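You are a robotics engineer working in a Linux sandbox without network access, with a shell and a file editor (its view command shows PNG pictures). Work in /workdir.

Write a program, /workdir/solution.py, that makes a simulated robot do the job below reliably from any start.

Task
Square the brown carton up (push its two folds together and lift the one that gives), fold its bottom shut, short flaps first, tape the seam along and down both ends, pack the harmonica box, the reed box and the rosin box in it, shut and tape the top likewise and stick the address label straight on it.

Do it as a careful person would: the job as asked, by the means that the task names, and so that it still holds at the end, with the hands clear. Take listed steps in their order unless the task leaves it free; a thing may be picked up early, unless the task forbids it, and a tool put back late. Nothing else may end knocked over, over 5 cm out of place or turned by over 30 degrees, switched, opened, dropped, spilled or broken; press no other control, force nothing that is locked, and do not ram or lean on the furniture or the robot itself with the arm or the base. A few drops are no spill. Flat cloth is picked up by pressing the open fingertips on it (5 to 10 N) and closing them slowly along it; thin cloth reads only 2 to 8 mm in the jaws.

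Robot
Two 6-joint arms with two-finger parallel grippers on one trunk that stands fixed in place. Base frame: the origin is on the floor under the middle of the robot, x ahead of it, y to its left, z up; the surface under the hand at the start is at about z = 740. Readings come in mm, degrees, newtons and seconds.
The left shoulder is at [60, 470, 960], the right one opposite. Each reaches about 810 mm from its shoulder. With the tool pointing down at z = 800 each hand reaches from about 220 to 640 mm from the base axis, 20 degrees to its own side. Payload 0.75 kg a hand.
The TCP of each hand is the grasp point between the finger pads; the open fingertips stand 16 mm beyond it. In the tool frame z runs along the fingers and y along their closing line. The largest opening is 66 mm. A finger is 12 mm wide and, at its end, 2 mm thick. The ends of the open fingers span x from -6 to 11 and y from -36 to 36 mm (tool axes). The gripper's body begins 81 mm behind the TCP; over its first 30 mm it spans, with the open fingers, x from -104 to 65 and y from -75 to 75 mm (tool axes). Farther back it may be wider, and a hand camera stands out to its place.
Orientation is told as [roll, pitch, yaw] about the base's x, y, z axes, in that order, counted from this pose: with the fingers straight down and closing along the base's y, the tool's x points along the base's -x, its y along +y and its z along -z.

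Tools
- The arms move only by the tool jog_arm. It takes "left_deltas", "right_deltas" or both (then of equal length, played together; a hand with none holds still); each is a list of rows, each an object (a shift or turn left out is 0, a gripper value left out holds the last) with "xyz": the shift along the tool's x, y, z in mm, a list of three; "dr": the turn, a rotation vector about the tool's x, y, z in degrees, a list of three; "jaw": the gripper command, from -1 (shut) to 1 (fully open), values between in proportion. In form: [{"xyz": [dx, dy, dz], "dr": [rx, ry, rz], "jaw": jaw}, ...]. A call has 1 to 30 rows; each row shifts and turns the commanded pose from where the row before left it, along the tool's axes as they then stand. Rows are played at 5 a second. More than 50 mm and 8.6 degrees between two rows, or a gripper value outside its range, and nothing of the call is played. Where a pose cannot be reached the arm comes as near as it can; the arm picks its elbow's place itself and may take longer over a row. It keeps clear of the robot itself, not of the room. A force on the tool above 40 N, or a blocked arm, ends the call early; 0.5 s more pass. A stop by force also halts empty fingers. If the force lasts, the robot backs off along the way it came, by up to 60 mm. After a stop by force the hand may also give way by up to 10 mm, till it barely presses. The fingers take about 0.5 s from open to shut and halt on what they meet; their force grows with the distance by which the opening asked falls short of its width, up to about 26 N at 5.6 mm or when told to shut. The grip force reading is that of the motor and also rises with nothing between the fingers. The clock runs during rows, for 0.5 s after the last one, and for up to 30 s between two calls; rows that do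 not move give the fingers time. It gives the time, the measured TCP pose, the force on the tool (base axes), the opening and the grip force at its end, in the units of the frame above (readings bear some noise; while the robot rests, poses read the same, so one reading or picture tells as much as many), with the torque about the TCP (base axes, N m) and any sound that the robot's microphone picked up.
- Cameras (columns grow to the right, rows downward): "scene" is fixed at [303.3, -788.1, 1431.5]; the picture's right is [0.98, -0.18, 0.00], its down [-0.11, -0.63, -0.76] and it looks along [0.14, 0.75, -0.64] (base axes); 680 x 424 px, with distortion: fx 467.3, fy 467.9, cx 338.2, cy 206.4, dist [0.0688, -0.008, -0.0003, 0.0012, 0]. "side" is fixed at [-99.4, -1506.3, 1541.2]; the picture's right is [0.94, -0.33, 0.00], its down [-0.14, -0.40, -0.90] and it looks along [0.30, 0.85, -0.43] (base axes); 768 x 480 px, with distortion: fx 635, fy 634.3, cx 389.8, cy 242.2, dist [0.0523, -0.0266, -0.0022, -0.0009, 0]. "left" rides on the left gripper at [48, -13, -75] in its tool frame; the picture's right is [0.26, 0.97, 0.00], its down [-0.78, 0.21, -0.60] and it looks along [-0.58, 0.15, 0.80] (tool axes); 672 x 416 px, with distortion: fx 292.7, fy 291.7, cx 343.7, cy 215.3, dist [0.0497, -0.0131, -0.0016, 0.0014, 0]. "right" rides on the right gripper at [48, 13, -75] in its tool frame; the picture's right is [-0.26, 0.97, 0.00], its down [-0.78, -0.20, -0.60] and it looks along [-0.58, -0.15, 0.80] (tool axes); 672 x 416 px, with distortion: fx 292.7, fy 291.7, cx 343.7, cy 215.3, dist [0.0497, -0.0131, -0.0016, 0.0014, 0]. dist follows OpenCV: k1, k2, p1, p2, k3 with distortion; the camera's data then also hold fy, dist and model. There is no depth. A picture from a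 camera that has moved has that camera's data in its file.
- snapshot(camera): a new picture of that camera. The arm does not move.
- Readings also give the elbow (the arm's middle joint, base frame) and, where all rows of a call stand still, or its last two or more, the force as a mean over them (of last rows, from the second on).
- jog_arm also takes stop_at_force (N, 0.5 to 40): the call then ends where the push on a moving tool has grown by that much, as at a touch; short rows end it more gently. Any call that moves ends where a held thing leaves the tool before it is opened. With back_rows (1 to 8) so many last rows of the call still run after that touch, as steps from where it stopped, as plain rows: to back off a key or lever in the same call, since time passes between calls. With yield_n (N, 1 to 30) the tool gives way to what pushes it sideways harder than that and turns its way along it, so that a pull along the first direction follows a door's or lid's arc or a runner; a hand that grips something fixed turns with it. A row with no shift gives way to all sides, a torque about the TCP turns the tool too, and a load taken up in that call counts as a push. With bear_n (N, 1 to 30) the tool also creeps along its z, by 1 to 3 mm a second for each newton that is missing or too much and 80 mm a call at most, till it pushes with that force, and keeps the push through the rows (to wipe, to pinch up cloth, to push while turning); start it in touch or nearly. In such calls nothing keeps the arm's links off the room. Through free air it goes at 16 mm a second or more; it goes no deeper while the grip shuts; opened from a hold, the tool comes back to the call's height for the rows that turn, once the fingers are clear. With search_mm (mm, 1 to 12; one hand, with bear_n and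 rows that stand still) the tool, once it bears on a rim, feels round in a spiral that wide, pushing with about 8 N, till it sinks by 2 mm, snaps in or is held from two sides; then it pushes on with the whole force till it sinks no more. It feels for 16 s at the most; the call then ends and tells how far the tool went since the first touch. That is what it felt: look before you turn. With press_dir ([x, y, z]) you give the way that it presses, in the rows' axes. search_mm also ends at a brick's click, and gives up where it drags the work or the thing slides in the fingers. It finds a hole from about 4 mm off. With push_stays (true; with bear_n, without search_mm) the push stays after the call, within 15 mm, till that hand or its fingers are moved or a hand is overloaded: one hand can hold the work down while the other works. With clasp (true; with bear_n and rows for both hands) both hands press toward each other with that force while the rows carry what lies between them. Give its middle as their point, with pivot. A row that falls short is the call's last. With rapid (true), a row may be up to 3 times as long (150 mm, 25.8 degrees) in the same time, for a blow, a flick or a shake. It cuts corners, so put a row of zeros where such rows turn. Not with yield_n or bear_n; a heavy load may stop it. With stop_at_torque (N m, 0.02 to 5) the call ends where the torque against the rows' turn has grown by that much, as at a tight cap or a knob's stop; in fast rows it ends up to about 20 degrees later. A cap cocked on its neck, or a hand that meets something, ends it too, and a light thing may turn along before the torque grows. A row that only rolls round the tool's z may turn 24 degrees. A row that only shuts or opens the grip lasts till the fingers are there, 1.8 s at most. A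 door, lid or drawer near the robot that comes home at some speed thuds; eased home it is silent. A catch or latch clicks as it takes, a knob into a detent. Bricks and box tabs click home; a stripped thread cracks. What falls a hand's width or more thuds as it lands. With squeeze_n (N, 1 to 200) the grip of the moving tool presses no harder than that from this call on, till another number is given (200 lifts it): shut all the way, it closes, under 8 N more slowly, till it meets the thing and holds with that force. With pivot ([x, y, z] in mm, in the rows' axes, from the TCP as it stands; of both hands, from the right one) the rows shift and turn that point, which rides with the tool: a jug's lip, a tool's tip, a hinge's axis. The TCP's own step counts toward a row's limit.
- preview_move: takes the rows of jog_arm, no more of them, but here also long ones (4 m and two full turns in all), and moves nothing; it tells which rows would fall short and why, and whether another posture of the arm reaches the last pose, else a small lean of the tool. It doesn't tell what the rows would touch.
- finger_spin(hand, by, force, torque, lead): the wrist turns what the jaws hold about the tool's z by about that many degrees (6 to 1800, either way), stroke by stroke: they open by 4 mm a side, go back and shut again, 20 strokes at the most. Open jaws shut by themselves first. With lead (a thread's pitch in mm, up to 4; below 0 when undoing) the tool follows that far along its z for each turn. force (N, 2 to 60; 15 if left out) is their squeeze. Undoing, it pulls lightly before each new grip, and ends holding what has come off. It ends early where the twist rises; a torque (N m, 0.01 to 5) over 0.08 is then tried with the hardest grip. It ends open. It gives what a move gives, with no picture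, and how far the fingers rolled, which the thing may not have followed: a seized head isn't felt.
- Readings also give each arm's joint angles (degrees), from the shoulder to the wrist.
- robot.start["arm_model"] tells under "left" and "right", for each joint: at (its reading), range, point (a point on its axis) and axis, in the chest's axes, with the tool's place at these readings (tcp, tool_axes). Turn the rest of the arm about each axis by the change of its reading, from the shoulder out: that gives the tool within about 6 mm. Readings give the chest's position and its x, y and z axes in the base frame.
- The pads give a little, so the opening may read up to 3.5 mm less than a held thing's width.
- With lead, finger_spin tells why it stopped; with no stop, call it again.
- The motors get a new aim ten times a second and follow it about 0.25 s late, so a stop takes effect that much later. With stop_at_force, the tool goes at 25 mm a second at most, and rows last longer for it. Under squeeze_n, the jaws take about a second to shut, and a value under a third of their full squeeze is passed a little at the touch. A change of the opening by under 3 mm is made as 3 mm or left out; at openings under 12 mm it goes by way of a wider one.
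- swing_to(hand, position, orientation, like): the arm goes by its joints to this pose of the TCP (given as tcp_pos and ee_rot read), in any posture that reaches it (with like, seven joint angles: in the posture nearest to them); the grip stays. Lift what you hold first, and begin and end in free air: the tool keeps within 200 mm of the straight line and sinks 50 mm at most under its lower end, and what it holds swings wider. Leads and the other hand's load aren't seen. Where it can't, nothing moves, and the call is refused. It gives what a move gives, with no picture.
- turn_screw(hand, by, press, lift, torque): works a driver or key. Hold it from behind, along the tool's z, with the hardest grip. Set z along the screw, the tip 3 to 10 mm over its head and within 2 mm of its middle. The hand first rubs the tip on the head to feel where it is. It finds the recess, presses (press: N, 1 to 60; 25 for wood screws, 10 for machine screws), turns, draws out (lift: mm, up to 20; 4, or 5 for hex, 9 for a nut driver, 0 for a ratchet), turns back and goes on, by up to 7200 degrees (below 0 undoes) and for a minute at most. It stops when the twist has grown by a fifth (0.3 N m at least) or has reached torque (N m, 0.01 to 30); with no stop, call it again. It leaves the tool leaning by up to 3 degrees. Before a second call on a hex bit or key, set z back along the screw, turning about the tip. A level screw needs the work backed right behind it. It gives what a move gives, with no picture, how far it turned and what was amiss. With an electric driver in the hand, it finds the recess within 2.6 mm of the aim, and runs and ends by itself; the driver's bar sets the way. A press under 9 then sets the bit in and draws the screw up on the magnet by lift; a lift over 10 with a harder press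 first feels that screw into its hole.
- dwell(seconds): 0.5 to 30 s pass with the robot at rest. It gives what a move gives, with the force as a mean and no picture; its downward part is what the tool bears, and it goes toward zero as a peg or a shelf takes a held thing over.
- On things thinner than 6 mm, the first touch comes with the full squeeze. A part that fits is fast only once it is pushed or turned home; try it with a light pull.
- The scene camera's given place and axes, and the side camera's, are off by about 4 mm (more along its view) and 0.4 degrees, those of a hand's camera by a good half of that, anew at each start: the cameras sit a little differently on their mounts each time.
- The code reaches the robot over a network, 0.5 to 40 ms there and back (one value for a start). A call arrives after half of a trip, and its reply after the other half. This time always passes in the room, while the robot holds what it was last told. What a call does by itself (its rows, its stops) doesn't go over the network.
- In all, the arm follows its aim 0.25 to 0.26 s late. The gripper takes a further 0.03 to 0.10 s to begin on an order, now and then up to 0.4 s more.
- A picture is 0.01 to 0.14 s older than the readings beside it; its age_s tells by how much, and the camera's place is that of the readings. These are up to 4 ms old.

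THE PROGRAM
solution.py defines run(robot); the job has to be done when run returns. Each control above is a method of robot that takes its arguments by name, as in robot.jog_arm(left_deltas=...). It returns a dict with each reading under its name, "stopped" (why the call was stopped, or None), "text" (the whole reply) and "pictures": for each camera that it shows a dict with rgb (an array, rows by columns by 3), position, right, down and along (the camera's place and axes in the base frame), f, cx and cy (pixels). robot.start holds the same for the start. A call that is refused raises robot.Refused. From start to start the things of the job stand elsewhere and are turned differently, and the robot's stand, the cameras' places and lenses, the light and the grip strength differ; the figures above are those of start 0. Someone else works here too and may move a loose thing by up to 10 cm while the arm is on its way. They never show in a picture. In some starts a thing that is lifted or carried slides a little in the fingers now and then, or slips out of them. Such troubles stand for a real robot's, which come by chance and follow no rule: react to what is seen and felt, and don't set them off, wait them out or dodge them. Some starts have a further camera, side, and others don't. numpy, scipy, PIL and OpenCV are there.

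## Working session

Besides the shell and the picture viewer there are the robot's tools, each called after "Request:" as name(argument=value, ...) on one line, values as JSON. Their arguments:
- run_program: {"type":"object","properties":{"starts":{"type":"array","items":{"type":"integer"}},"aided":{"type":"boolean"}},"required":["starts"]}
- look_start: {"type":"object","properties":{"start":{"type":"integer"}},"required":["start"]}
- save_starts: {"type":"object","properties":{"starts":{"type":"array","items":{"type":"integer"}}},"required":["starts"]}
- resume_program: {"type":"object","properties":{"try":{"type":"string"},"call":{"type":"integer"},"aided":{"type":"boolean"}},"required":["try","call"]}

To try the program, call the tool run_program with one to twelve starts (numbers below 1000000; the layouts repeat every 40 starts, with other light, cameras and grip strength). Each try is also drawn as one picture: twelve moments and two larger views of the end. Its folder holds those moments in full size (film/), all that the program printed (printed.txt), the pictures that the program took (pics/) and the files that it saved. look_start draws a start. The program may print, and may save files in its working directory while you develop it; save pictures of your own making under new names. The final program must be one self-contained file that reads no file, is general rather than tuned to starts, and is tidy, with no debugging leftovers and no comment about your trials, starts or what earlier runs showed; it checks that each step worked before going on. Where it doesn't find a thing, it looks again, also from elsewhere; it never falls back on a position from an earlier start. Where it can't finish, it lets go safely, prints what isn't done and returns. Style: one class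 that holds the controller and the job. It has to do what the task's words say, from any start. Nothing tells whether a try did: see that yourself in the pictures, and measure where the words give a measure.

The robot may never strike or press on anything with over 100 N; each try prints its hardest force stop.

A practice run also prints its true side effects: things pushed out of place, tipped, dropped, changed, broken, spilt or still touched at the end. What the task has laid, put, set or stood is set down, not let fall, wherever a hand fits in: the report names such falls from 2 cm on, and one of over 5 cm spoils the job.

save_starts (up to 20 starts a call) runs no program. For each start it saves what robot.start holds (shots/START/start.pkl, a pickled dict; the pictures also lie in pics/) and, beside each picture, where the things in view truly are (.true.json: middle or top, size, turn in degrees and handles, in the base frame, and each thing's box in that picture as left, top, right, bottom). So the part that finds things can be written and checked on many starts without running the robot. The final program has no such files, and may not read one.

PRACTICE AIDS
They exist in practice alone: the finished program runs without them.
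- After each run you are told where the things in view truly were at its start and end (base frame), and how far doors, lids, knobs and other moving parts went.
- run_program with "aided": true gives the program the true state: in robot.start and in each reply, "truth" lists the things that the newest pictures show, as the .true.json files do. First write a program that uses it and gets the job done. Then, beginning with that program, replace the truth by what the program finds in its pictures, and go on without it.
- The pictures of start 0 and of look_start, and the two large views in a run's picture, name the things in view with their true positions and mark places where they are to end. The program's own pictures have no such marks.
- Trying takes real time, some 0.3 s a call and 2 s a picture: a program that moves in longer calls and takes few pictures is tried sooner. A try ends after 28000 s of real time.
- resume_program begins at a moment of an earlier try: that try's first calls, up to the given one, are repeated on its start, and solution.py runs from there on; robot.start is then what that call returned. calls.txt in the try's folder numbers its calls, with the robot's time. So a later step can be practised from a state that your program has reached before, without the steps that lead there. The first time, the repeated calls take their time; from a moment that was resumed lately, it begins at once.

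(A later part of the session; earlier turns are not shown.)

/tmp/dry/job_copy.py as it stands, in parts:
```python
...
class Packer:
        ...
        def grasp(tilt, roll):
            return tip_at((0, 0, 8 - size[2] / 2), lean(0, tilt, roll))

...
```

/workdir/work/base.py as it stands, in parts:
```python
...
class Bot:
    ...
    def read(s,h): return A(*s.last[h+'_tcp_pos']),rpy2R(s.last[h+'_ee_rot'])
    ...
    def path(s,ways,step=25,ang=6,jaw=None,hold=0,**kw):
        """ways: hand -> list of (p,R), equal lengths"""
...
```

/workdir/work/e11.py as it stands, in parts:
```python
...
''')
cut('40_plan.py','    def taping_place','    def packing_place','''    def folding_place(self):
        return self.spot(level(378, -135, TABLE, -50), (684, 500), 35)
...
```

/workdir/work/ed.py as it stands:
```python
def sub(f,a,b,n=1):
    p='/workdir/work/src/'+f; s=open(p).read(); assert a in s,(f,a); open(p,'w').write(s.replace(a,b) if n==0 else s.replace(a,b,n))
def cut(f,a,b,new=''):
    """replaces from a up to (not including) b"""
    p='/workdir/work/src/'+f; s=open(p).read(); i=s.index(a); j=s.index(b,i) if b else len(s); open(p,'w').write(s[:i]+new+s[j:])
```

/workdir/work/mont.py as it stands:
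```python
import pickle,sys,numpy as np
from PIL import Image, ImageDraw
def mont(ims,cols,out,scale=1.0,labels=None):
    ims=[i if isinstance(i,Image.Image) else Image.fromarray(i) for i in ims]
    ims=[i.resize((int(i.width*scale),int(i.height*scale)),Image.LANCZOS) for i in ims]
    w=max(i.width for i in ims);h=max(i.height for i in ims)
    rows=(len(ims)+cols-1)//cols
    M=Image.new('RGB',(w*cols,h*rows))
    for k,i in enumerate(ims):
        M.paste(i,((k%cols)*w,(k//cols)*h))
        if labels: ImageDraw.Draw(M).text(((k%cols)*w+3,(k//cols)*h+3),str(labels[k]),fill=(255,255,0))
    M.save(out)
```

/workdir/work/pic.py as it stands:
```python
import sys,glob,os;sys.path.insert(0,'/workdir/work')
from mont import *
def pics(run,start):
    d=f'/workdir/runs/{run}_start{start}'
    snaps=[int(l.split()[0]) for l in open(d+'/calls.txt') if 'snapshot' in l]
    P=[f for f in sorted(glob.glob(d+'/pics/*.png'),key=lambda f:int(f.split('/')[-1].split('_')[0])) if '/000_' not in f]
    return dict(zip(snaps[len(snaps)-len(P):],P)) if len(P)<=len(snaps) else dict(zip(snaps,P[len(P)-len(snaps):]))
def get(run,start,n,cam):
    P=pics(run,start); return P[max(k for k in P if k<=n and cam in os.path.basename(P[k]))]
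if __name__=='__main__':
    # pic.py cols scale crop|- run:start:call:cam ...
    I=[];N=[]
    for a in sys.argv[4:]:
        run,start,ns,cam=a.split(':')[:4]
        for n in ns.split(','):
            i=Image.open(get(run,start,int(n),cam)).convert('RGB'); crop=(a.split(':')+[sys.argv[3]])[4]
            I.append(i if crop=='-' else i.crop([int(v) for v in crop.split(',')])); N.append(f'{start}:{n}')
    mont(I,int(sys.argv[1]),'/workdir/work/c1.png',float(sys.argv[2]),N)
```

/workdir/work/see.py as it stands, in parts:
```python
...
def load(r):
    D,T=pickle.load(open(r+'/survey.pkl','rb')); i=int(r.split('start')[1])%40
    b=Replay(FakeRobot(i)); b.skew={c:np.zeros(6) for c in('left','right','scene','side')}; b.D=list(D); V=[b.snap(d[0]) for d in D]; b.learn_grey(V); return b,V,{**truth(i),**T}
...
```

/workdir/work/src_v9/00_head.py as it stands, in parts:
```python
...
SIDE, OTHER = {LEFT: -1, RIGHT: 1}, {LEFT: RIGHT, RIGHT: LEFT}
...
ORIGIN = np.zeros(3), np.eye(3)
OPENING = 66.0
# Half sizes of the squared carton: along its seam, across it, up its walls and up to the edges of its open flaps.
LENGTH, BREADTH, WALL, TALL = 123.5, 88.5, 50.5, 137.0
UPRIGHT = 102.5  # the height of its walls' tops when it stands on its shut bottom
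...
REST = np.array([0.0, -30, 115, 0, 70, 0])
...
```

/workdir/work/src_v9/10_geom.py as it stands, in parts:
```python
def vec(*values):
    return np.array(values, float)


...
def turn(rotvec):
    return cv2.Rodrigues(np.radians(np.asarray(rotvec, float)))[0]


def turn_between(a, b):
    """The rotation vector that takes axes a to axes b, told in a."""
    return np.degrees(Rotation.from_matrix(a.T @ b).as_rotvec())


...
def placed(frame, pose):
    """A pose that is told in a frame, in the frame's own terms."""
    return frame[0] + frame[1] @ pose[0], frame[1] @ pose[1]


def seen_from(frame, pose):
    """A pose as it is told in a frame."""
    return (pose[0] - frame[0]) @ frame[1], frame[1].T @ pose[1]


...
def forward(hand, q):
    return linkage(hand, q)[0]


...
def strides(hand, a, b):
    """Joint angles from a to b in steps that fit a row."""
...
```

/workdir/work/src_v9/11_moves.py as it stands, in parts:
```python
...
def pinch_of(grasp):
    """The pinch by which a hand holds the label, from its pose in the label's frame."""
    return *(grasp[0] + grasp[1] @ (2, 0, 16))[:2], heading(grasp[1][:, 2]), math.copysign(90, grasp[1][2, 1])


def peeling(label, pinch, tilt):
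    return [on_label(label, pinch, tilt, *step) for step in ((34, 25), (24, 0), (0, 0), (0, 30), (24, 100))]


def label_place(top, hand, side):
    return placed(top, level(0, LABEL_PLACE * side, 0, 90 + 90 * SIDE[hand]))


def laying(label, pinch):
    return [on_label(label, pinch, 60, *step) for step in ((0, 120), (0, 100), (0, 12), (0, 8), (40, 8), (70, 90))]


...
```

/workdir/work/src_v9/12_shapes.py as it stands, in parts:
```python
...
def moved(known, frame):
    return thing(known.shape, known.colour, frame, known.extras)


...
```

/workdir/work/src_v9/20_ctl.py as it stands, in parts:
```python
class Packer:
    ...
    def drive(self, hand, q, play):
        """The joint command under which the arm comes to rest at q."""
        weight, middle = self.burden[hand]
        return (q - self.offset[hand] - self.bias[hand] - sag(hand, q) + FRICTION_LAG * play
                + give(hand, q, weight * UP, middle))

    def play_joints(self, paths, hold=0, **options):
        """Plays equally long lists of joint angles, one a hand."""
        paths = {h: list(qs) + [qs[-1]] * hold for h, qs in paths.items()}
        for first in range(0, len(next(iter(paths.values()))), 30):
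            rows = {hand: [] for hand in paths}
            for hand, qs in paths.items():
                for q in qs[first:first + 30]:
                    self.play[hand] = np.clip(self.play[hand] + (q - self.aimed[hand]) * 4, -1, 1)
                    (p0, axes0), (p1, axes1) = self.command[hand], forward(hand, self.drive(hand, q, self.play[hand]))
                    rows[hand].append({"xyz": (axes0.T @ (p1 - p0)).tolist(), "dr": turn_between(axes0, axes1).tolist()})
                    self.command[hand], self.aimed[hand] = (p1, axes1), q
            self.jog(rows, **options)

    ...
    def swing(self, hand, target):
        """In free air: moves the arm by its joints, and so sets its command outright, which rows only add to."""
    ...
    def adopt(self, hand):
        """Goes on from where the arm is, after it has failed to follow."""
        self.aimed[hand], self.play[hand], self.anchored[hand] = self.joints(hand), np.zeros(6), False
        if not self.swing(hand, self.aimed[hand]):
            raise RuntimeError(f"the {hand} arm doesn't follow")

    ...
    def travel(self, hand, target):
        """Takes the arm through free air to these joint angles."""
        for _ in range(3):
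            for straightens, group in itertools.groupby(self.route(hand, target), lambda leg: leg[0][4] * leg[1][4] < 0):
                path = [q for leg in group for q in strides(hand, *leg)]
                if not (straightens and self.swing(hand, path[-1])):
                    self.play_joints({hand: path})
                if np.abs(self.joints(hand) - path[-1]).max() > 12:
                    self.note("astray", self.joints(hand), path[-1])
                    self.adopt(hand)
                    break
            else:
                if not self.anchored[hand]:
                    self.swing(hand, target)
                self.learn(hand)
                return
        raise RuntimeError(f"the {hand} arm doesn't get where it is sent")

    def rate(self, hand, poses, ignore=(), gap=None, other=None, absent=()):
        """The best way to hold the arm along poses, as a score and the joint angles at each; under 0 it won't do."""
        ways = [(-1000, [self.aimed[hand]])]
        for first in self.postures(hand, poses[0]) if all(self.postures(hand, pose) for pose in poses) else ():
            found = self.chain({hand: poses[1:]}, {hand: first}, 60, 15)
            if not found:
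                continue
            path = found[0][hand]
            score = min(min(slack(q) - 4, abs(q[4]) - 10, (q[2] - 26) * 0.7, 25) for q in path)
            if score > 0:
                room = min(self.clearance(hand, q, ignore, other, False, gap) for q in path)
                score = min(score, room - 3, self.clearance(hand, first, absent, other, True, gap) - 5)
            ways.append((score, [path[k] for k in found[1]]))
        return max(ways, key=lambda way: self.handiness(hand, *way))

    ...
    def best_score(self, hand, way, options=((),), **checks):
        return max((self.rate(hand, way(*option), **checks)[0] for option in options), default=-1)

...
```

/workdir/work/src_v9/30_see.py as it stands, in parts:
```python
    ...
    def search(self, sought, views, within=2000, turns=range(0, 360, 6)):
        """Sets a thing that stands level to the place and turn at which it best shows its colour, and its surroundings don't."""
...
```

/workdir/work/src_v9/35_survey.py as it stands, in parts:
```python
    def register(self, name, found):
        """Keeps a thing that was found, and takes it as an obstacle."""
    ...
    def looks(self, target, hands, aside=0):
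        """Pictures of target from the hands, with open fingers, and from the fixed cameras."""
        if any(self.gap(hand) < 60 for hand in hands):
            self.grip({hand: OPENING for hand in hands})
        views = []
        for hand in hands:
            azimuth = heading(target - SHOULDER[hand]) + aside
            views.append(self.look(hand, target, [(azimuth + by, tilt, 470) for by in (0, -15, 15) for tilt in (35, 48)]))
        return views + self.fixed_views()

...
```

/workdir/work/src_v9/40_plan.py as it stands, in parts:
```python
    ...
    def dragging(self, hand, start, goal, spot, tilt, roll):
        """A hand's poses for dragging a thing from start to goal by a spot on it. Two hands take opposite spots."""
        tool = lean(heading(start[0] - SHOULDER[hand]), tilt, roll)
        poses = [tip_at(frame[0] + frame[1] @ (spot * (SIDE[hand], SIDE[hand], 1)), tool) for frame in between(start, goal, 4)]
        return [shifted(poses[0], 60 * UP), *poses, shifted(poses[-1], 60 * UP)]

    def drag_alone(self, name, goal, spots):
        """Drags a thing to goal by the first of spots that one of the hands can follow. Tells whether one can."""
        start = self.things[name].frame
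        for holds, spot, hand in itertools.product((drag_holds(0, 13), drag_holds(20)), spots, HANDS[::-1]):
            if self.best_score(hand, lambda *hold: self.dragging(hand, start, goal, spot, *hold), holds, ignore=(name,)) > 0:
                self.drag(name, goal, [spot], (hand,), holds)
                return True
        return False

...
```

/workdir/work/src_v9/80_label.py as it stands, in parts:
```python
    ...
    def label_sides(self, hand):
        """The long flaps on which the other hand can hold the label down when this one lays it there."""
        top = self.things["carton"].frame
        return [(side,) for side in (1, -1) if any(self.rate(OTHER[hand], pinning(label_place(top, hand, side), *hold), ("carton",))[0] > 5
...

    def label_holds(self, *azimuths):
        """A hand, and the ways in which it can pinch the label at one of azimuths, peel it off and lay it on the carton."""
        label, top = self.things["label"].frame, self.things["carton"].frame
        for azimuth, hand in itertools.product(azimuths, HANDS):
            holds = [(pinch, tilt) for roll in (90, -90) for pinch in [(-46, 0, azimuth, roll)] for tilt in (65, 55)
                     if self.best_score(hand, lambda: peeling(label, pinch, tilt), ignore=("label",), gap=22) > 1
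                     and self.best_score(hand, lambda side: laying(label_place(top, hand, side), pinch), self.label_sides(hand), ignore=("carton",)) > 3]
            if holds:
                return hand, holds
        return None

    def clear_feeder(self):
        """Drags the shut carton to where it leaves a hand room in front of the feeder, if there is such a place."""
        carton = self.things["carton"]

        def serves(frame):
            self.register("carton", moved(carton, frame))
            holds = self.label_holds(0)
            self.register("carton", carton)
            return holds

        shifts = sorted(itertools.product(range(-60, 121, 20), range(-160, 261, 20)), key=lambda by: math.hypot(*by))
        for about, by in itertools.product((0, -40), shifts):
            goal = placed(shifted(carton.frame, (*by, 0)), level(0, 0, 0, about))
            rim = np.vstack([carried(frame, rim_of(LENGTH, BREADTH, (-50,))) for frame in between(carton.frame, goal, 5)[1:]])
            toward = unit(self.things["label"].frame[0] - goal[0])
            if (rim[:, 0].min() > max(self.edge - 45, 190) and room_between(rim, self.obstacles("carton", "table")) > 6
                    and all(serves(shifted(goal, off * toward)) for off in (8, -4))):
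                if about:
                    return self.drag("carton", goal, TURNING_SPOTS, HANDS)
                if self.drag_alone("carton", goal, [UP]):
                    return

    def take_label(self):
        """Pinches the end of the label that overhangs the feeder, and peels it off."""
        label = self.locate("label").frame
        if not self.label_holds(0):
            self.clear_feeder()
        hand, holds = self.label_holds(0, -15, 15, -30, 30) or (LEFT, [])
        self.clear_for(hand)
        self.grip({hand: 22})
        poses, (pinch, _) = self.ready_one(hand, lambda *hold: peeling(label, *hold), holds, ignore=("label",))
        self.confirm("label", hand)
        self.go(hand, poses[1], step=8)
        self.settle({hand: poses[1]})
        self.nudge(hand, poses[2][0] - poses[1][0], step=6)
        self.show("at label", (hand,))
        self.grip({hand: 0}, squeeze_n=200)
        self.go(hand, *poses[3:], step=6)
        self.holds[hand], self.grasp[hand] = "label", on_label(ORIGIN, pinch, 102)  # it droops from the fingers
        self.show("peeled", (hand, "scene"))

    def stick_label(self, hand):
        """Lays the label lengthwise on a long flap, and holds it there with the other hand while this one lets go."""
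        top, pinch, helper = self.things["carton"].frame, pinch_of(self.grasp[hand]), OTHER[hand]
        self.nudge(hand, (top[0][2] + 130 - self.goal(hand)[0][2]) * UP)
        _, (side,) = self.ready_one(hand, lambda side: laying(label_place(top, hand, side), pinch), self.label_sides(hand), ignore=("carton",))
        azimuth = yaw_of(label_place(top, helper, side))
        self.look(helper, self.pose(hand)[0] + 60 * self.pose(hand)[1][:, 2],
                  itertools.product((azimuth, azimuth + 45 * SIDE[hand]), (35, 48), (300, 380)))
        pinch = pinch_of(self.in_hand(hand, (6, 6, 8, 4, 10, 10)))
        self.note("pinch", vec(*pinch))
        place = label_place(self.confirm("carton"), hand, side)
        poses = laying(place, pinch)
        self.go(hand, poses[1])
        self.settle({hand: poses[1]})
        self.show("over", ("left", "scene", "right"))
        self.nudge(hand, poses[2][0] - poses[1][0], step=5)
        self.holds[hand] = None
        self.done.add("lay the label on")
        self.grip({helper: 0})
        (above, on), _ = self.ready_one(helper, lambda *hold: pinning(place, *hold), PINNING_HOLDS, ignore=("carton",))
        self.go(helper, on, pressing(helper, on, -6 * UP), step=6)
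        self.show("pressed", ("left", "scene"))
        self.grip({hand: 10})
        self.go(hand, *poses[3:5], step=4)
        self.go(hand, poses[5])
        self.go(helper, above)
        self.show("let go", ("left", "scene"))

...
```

```bash
cd /workdir; ls runs/078_start24/ | grep -v pkl; ls runs/078_start24/film; python3 work/pic.py 3 0.55 - 078:24:699:scene 078:24:712:scene,712:side 2>&1 | tail -1;  python3 - <<'E'
import sys; sys.path.insert(0,'/workdir/work')
import pickle,numpy as np
np.set_printoptions(suppress=True,precision=1,linewidth=200)
for r,k in (('078_start24','s22'),('078_start24','s23'),('078_start10','s24'),('078_start10','s25')):
    import os; os.chdir('/tmp')
    import dev
    d=pickle.load(open(f'/workdir/runs/{r}/{k}.pkl','rb')); print(r,k,d['aimed'],d['bias'])
E
```

```text
__pycache__
calls.txt
film
film.png
job_copy.py
log.txt
pics
printed.txt
solution.py
00_0s.png
01_459s.png
02_737s.png
03_905s.png
04_1058s.png
05_1129s.png
06_1190s.png
07_1221s.png
08_1277s.png
09_1361s.png
10_1415s.png
11_1446s.png
ValueError: max() iterable argument is empty
078_start24 s22 {'left': array([  49.2,   24.9,  107. , -106.7,   35.2, -141.8]), 'right': array([  0., -30., 115.,   0.,  70.,   0.])} {'left': array([-0.1, -0.1, -0. , -0.2, -0. ,  0.1]), 'right': array([-0.2,  0. , -0.7,  0.1,  0.7,  0.1])}
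078_start24 s23 {'left': array([ 66.7,  26.9,  88.7, 107.3, -21.3,  -6.2]), 'right': array([ 21.9,   3.3,  82.6,  20. ,  86.7, -84.8])} {'left': array([-0.1, -0. , -0.2, -0.6, -0.1,  0.6]), 'right': array([-0.1, -0.1, -0.4,  0.2,  0.5,  0.3])}
078_start10 s24 {'left': array([ 63. ,  18.8,  74.6,   1.1,  73.2, -19.5]), 'right': array([ -8.3,   0. , 130.4,  76.3,  55.6, 117.3])} {'left': array([ 0.4, -0. , -0.1, -0. ,  0. ,  0.3]), 'right': array([-0.1, -0.6, -0.2, -0.7,  0.1,  1.2])}
078_start10 s25 {'left': array([ 47.5,   0.5,  75.5,  -0. ,  95.6, -14.7]), 'right': array([ -8.7,   0.2, 131.2,  76.9,  55.6, 117.2])} {'left': array([ 0.1,  0.1, -0.2, -0. , -0. , -0. ]), 'right': array([-0.1, -0.6, -0.2, -0.7,  0.1,  1.2])}
```

```bash
cd /workdir; python3 - <<'E'
import sys; sys.path.insert(0,'work')
from ed import *
sub('20_ctl.py','''                    (p0, axes0), (p1, axes1) = self.command[hand], forward(hand, self.drive(hand, q, self.play[hand]))
                    rows[hand].append({"xyz": (axes0.T @ (p1 - p0)).tolist(), "dr": turn_between(axes0, axes1).tolist()})
                    self.command[hand], self.aimed[hand] = (p1, axes1), q
''','''                    step, axes = seen_from(self.command[hand], forward(hand, self.drive(hand, q, self.play[hand])))
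                    row = vec(step, turn_between(np.eye(3), axes))
                    row /= max(1, *np.linalg.norm(row, axis=1) / ROW_LIMITS)
                    rows[hand].append({"xyz": row[0].tolist(), "dr": row[1].tolist()})
                    self.command[hand], self.aimed[hand] = placed(self.command[hand], (row[0], turn(row[1]))), q
''')
sub('00_head.py','OPENING = 66.0\n','OPENING = 66.0\nROW_LIMITS = 49, 8.5  # how far a row may shift and turn the tool\n')
sub('20_ctl.py','''                if not (straightens and self.swing(hand, path[-1])):
                    self.play_joints({hand: path})
''','''                if not straightens:
                    self.play_joints({hand: path})
                elif not self.swing(hand, path[-1]):
                    self.flip_aloft(hand, path[-1][3:])
                    break
''')
sub('20_ctl.py','    def rate(self, hand','''    def flip_aloft(self, hand, wrist):
        """Takes the wrist through its straight posture to these angles high over the table, where a stray arm hits nothing."""
        self.travel(hand, vec(*REST[:3], *self.aimed[hand][3:]))
        if not self.swing(hand, vec(*REST[:3], *wrist)):
            self.play_joints({hand: strides(hand, self.aimed[hand], vec(*REST[:3], *wrist))})
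            self.adopt(hand)

    def rate(self, hand''')
sub('35_survey.py','''        """Pictures of target from the hands, with open fingers, and from the fixed cameras."""
''','''        """Pictures of target from those of hands that are free, with open fingers, and from the fixed cameras."""
        hands = [hand for hand in hands if not self.holds[hand]]
''')
sub('40_plan.py','''            if self.best_score(hand, lambda *hold: self.dragging(hand, start, goal, spot, *hold), holds, ignore=(name,)) > 0:
''','''            if not self.holds[hand] and self.best_score(hand, lambda *hold: self.dragging(hand, start, goal, spot, *hold), holds, ignore=(name,)) > 0:
''')
cut('80_label.py','    def label_holds(self','        shifts = sorted','''    def can_lay(self, hand, pinch):
        top = self.things["carton"].frame
        return self.best_score(hand, lambda side: laying(label_place(top, hand, side), pinch), self.label_sides(hand), ignore=("carton",)) > 3

    def label_holds(self, *azimuths):
        """A hand, and the ways in which it can pinch the label at one of azimuths, peel it off and lay it on the carton."""
        label = self.things["label"].frame
        for azimuth, hand in itertools.product(azimuths, HANDS):
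            holds = [(pinch, tilt) for roll in (90, -90) for pinch in [(-46, 0, azimuth, roll)] for tilt in (65, 55)
                     if self.best_score(hand, lambda: peeling(label, pinch, tilt), ignore=("label",), gap=22) > 1 and self.can_lay(hand, pinch)]
            if holds:
                return hand, holds
        return None

    def shift_carton(self, wish, turns=(0,)):
        """Unless wish() holds, drags the shut carton to the nearest place at which it does, if there is such a place."""
        carton = self.things["carton"]

        def serves(frame):
            self.register("carton", moved(carton, frame))
            holds = wish()
            self.register("carton", carton)
            return holds

''')
sub('80_label.py','itertools.product((0, -40), shifts):','itertools.product(turns, () if wish() else shifts):')
sub('80_label.py','''        if not self.label_holds(0):
            self.clear_feeder()
''','''        self.shift_carton(lambda: self.label_holds(0), (0, -40))
''')
sub('80_label.py','''        top, pinch, helper = self.things["carton"].frame, pinch_of(self.grasp[hand]), OTHER[hand]
''','''        pinch, helper = pinch_of(self.grasp[hand]), OTHER[hand]
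        if self.cramped:
            self.shift_carton(lambda: self.can_lay(hand, pinch))
        top = self.things["carton"].frame
''')
E
grep -n "^def vec" -A3 work/src/10_geom.py; grep -n "^def seen_from\|^def turn_between\|^def placed" -A4 work/src/10_geom.py; work/sec 078 30 "tape the bottom" 230 | tail -8; grep -n "^== s" runs/078_start30/log.txt | sed -n 10,16p
```

```text
3:def vec(*values):
4-    return np.array(values, float)
5-
6-
43:def turn_between(a, b):
44-    """The rotation vector that takes axes a to axes b, told in a."""
45-    return np.degrees(Rotation.from_matrix(a.T @ b).as_rotvec())
46-
47-
--
89:def placed(frame, pose):
90-    """A pose that is told in a frame, in the frame's own terms."""
91-    return frame[0] + frame[1] @ pose[0], frame[1] @ pose[1]
92-
93-
94:def seen_from(frame, pose):
95-    """A pose as it is told in a frame."""
96-    return (pose[0] - frame[0]) @ frame[1], frame[1].T @ pose[1]
97-
98-
 heard ['rip', 'rip']
second #434 L p[420 -75 939] e[ 5 -9 47] F[-3 3 21] g0 R p[179 76 961] e[-21 6 1] F[-6 16 -6] g22 | [325, -205, 876] -45 90 bbf=90 btf=0 fbf=90 lbf=90 lw=89 rbf=90 rw=89 ('blue ', [206, 39, 968], -46, 90)
 roller [-131.7 -1.1 -41.7] heard 13 {'rip'}
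 SOUND #436 heard: snap
 STOP #439 stopped in row 29 (right hand): the held thing left the tool; the commanded pose is now the measured one
 SOUND #439 heard: thud
 WHY right () ['q4 136..151 q5 19..28 q6 12..28 q3>147 q2<14 table 16 first 44', 'q4 -43..-28 q5 -28..-19 q6 -167..-151 q3>147 q2<14 table 16 first 44']
 TROUBLE a move was stopped: stopped in row 29 (right hand): the held thing left the tool; the commanded pose is now the measured one
111:== s10 #307 t=657 22:42 fold the far bottom flap
121:== s11 #331 t=695 22:42 fold the near bottom flap
131:== s12 #354 t=730 22:43 move the carton for taping its bottom
139:== s13 #374 t=757 22:43 tape the bottom
177:== s14 #439 t=893 22:46 recover
188:== s15 #465 t=940 22:47 recover
199:== s16 #485 t=981 22:48 recover
```

```bash
cd /workdir; sed -n 168,187p runs/078_start30/log.txt | grep -v "^     carton" | cut -c1-170; sed -n 436,441p runs/078_start30/calls.txt; cd work; python3 - <<'E'
from case import *
d=pickle.load(open('/workdir/runs/078_start30/s14.pkl','rb')); print('edge',d['edge'],'home',fr(d['home']),'R',d['last']['right_tcp_pos'],d['last']['right_ee_rot'],d['aimed']['right'])
import glob
ks=[int(f[-7:-4]) for f in sorted(glob.glob('/workdir/runs/078_start30/case*.pkl')) if pickle.load(open(f,'rb'))['name']=='gun'][-36:-33]
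b,V,G,c=load('078',30,ks[-1]); print(ks,c['truth'].get('blue tape gun'),fr(G[0].frame))
mont([v.rgb for v in V[:3]]+[V[-3].rgb],2,'/workdir/work/c2.png',0.75)
E
```

```text
second #434 L p[420 -75 939] e[ 5 -9 47] F[-3  3 21] g0.0 R p[179  76 961] e[-21   6   1] F[-6 16 -6] g22.0
     roller [-131.7   -1.1  -41.7] heard 13 {'rip'}
  SOUND #436 heard: snap
   chosen ('right', ()) score 13
  STOP #439 stopped in row 29 (right hand): the held thing left the tool; the commanded pose is now the measured one
  SOUND #439 heard: thud
   WHY right () ['q4 136..151 q5 19..28 q6 12..28 q3>147 q2<14 table 16 first 44', 'q4 -43..-28 q5 -28..-19 q6 -167..-151 q3>147 q2<14 table 16 first 44']
   TROUBLE a move was stopped: stopped in row 29 (right hand): the held thing left the tool; the commanded pose is now the measured one
== s14 #439 t=893 22:46 recover
   chosen ('left', (-47.61512055613203, 35, 470, -90)) score 33
   chosen ('right', (45.37559640844392, 35, 470, 90)) score 31
    case36/4 carton upturn (386,-144,-45) [90.2 90.  90.3 90. ] err [ 1.   4.1 -0.1] [-0.  0. -0.  0.] a0.70 tilt 90 
   chosen ('right', (-38.749992443316586, 35, 470, 45)) score 33
    case37/3 gun NOT FOUND
   chosen ('right', (-3.7499924433165894, 35, 470, 90)) score 32
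    case38/6 gun NOT FOUND
   chosen ('right', (-43.749992443316586, 35, 470, 45)) score 32
    case39/9 gun NOT FOUND
   TROUBLE the gun isn't found
436 876.7 s jog_arm
437 879.2 s jog_arm
438 885.9 s jog_arm
439 892.7 s jog_arm
440 893.8 s jog_arm
441 895.1 s jog_arm
edge 220.0 home (395,-605,-11) R [491.2, -667.5, 1063.8] [39.2, 70.0, -154.6] [-31.1  -6.7 126.3 135.6  19.3  30.6]
[37, 38, 39] None (522,-663,-10)
```

View /workdir/work/c2.png

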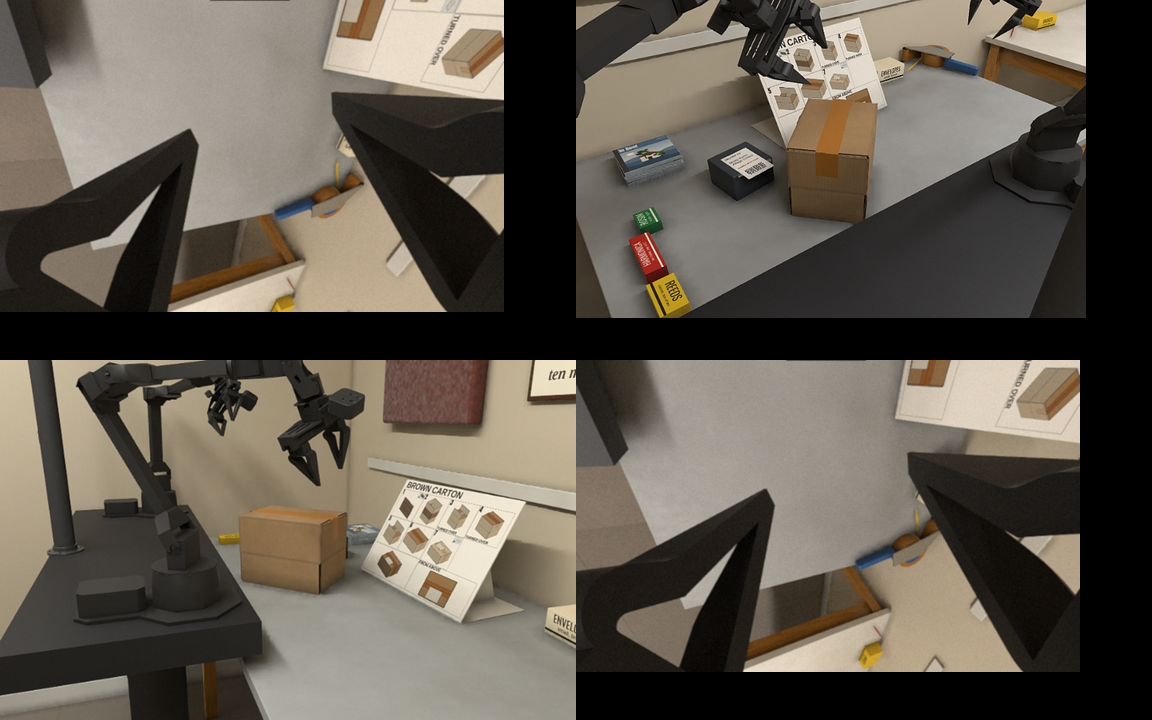

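```bash
cd /workdir; python3 - <<'E'
import glob,re,pickle,sys,os
sys.path.insert(0,'/workdir/work'); os.chdir('/tmp'); import dev
import numpy as np
for f in sorted(glob.glob('/workdir/runs/0[5-7]*/log.txt')):
    L=open(f).read().splitlines(); 
    for i,l in enumerate(L):
        if 'STOP' in l and 'held thing left' in l:
            st=[x for x in L[:i] if x.startswith('==')][-1]; nx=next((x for x in L[i:] if x.startswith('==')),None)
            prev=[x.split()[0] for x in L[:i] if re.match(r'^[a-z0-9]',x)][-1]
            p=''
            if nx:
                try:
                    d=pickle.load(open(os.path.dirname(f)+'/'+nx.split()[1]+'.pkl','rb'))['last']; h='right' if 'right hand' in l else 'left'; p=np.round(d[h+'_tcp_pos'])
                except Exception as e: p=str(e)[:20]
            after=next((x for x in L[i:] if re.search(r'case\d+/\d+ (gun|\w+ box)',x)),'')
            print(f.split('/')[3],' '.join(st.split()[5:]),'| after',prev,p,'|',' '.join(after.split()[1:4]),'| FIN' if any('FINISHED' in x and '[]' in x for x in L) else '')
E
work/sec 078 35 "tape the top" 150 | grep -v "^ case.*carton\|^near\|^both\|SOUND\|^lifted" | cut -c1-140
```

```text
057_start17 tape the bottom | after held [ 180. -256. 1242.] | gun (400,-705,13) err 
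057_start2 pack the reed box | after gripped  |  
058_start12 tape the bottom | after both [ 488. -588.  847.] | gun (519,-603,11) err 
058_start16 recover | after half [ 510. -625.  858.] | gun NOT FOUND 
058_start25 tape the top | after both [ 388. -639.  885.] | gun (396,-634,11) err | FIN
059_start14 pack the rosin box | after gripped [520. 282. 831.] | rosin box (521,279,0) 
068_start16 put the harmonica box aside | after gripped [403.  58. 831.] | harmonica box (399,56,48) 
068_start20 tape the bottom | after lifted [ 536. -287. 1071.] | gun NOT FOUND 
074_start17 tape the top | after second [ 415. -664.  868.] | gun NOT FOUND 
078_start30 tape the bottom | after second [ 491. -668. 1064.] | gun NOT FOUND 
078_start35 tape the top | after both [ 398. -658.  818.] | gun (426,-639,17) err 

== s21 #631 t=1223 22:51 tape the top
 case53/3 gun (417,-638,11) err [-1.2 3.1 0.3] a0.79 tilt 0 
 case54/3 gun (417,-638,11) err [-0.9 2.8 0.5] a0.73 tilt 0 
 taping score 2.9999999999997584
 case55 in_hand gun shift [ 0.2 2.4 -1.3] turn [-0.5 4.9 1.7] fit [ 551.7 -289.8 941.7] tilt 95.8 pitch 83 truth {'centre': [553, -292, 942]
 pitches 128 22
 heard ['rip', 'snap', 'rip', 'snap', 'rip', 'rip']
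on #678 L p[327 -86 863] e[ 12 -14 41] F[ 3 -1 22] g65.8 R p[ 588 -320 965] e[ 7 -17 -4] F[ 8 -3 -8] g22 | [443, -77, 792] -43 90 btf=90 fbf
 roller [134.4 -1.5 0.8] heard 6 {'rip', 'snap'}
 heard ['rip', 'rip', 'rip', 'rip', 'rip', 'rip']
half #681 L p[327 -86 863] e[ 12 -15 41] F[ 2 -1 21] g65.8 R p[ 413 -161 1037] e[ 5 -1 13] F[6 4 3] g21.9 | [443, -77, 792] -43 90 btf=90 fb
 roller [ 8.9 1. 11.7] heard 6 {'rip'}
 heard ['rip', 'rip', 'rip', 'rip']
 heard ['rip']
second #692 L p[413 -77 860] e[ 8 -15 49] F[ 0 0 22] g0 R p[178 58 898] e[-16 7 1] F[-5 13 -7] g21.9 | [443, -77, 792] -43 90 btf=90 fbf=90 
 roller [-128.8 4.2 -43.4] heard 11 {'rip'}
down #702 L p[430 -62 902] e[ 1 -1 1] F[ 1 -2 -2] g0 R p[ 383 -660 772] e[ 2 -2 2] F[-2 3 2] g21.9 | [443, -77, 792] -43 90 btf=90 fbf=90 ft
 tape left [73.9 74.4] [41.6 42.1]
 tape left [43.6 46.4] [43.4 44.8]
 TROUBLE the tape is missing at the left end
== s23 #725 t=1393 22:55 tape the top
 case62/3 gun (418,-637,12) err [-1.3 2.4 0.9] a0.80 tilt 0 
 case63/3 gun (418,-637,12) err [-1.1 1.9 1.1] a0.72 tilt 0 
 taping score 2.999999999999929
 case64 in_hand gun shift [ 0.1 1.1 -1.2] turn [-0.7 4.3 2.3] fit [ 546.3 -286.4 943.8] tilt 95.3 pitch 83.8 truth {'centre': [547, -288, 94
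 pitches 128 22
 heard ['rip', 'rip']
on #771 L p[321 -85 863] e[ 7 -15 41] F[-1 4 23] g65.6 R p[ 586 -319 964] e[ 7 -17 -4] F[ 4 -4 -9] g22 | [443, -77, 792] -43 90 btf=90 fbf=9
 roller [134.8 -2.6 0.7] heard 2 {'rip'}
 heard ['rip', 'rip', 'rip', 'rip', 'rip', 'rip']
half #774 L p[321 -85 863] e[ 7 -15 41] F[-1 3 23] g65.6 R p[ 410 -160 1035] e[ 3 0 14] F[6 4 4] g21.9 | [443, -77, 792] -43 90 bbf=90 btf=9
 roller [ 7.4 -0.8 12.4] heard 6 {'rip'}
 heard ['rip', 'rip', 'rip']
 heard ['rip']
second #785 L p[414 -77 860] e[ 8 -14 49] F[ 1 -1 22] g0 R p[178 55 897] e[-16 7 1] F[-5 13 -8] g21.9 | [443, -77, 792] -43 90 btf=90 fbf=90
 roller [-129.3 2.8 -43.6] heard 10 {'rip'}
down #795 L p[431 -61 902] e[1 0 1] F[ 1 -2 -3] g0 R p[ 387 -662 770] e[ 2 -2 1] F[-3 3 3] g21.9 | [443, -77, 792] -43 90 btf=90 fbf=90 ftf=
 tape left [74.4 74.8] [41.5 42. ]
 tape left [43.7 49.2] [43.8 44.9]
 TROUBLE the tape is missing at the left end
== s25 #818 t=1561 22:59 tape the top
 case71/3 gun (419,-638,14) err [-1. 3.2 0.3] a0.85 tilt 0 
 case72/3 gun (419,-638,14) err [-0.6 2.5 0.5] a0.76 tilt 0 
 taping score 3.0000000000000426
 case73 in_hand gun shift [ 6.3 1.7 -5.3] turn [-0.7 8.4 1.3] fit [ 550.9 -286.2 936.4] tilt 99.4 pitch 79.8 truth {'centre': [552, -287, 93
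 pitches 128 22
 heard ['rip', 'snap', 'rip', 'rip']
on #865 L p[322 -86 864] e[ 8 -15 42] F[ 1 0 22] g65.5 R p[ 589 -323 968] e[ 6 -19 -5] F[ 4 -4 -9] g22 | [443, -77, 792] -43 90 btf=90 fbf=9
 roller [135.6 -2.6 -0.1] heard 4 {'rip', 'snap'}
 heard ['rip', 'snap', 'rip', 'rip']
half #868 L p[322 -86 863] e[ 8 -15 41] F[ 2 -2 21] g65.5 R p[ 412 -161 1045] e[ 4 -1 17] F[6 3 5] g22 | [443, -77, 792] -43 90 btf=90 fbf=9
 roller [ 9.4 1.8 15.3] heard 4 {'rip', 'snap'}
 heard ['rip', 'rip', 'rip', 'rip', 'rip']
 heard ['rip', 'rip', 'snap', 'rip']
second #879 L p[413 -78 860] e[ 8 -15 49] F[-2 0 22] g0 R p[173 62 901] e[-18 8 2] F[-6 15 -8] g21.9 | [443, -77, 792] -43 90 btf=90 fbf=90 
 roller [-132.2 3.9 -43.2] heard 13 {'rip', 'snap'}
down #889 L p[431 -61 900] e[2 0 0] F[ 2 -3 -2] g0 R p[ 387 -661 770] e[ 2 -3 2] F[-4 3 3] g21.7 | [443, -77, 792] -43 90 btf=90 fbf=90 ftf=
 tape left [74.1 74.8] [41.5 42. ]
 tape left [61.5 62.6] [43.5 44.2]
 tape right [72.2 73.1] [41.3 41.8]
 tape right [60.3 61.9] [48.3 48.8]
 TROUBLE the strip isn't whole
== s27 #914 t=1736 23:02 tape the top
 case80/3 gun (428,-634,15) err [-0.7 2.2 0. ] a0.84 tilt 0 
 case81/3 gun (428,-634,15) err [-0.6 2.2 0.3] a0.77 tilt 0 
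 STOP #947 stopped in row 7 (right hand): the held thing left the tool; the commanded pose is now the measured one
 TROUBLE a move was stopped: stopped in row 7 (right hand): the held thing left the tool; the commanded pose is now the measured one
```

```bash
cd /workdir; sed -n 715,726p runs/078_start35/calls.txt | tr '\n' ';'; awk '/^== /{on=($0~"s21")} on' runs/078_start35/log.txt | grep -A12 "^half" | grep "SOUND\|heard" | cut -c1-100;  awk '/^== /{on=($0~"s21")} on' runs/078_start35/log.txt | grep -A8 "^second" | grep "SOUND"; python3 work/pic.py 2 0.9 - 078:35:725:left 078:35:692:scene 078:35:818:left 078:35:702:scene
```

```text
715 1381.8 s snapshot;716 1383.8 s jog_arm;717 1383.8 s snapshot;718 1386.2 s jog_arm;719 1388.5 s jog_arm;720 1391.1 s jog_arm;721 1391.2 s snapshot;722 1393.0 s jog_arm;723 1393.0 s snapshot;724 1393.1 s snapshot;725 1393.1 s snapshot;726 1395.0 s jog_arm;     roller [ 8.9  1.  11.7] heard 6 {'rip'}
   heard ['rip', 'rip', 'rip', 'rip']
   heard ['rip']
     roller [-128.8    4.2  -43.4] heard 11 {'rip'}
  SOUND #694 heard: snap
  SOUND #694 heard: snap
```

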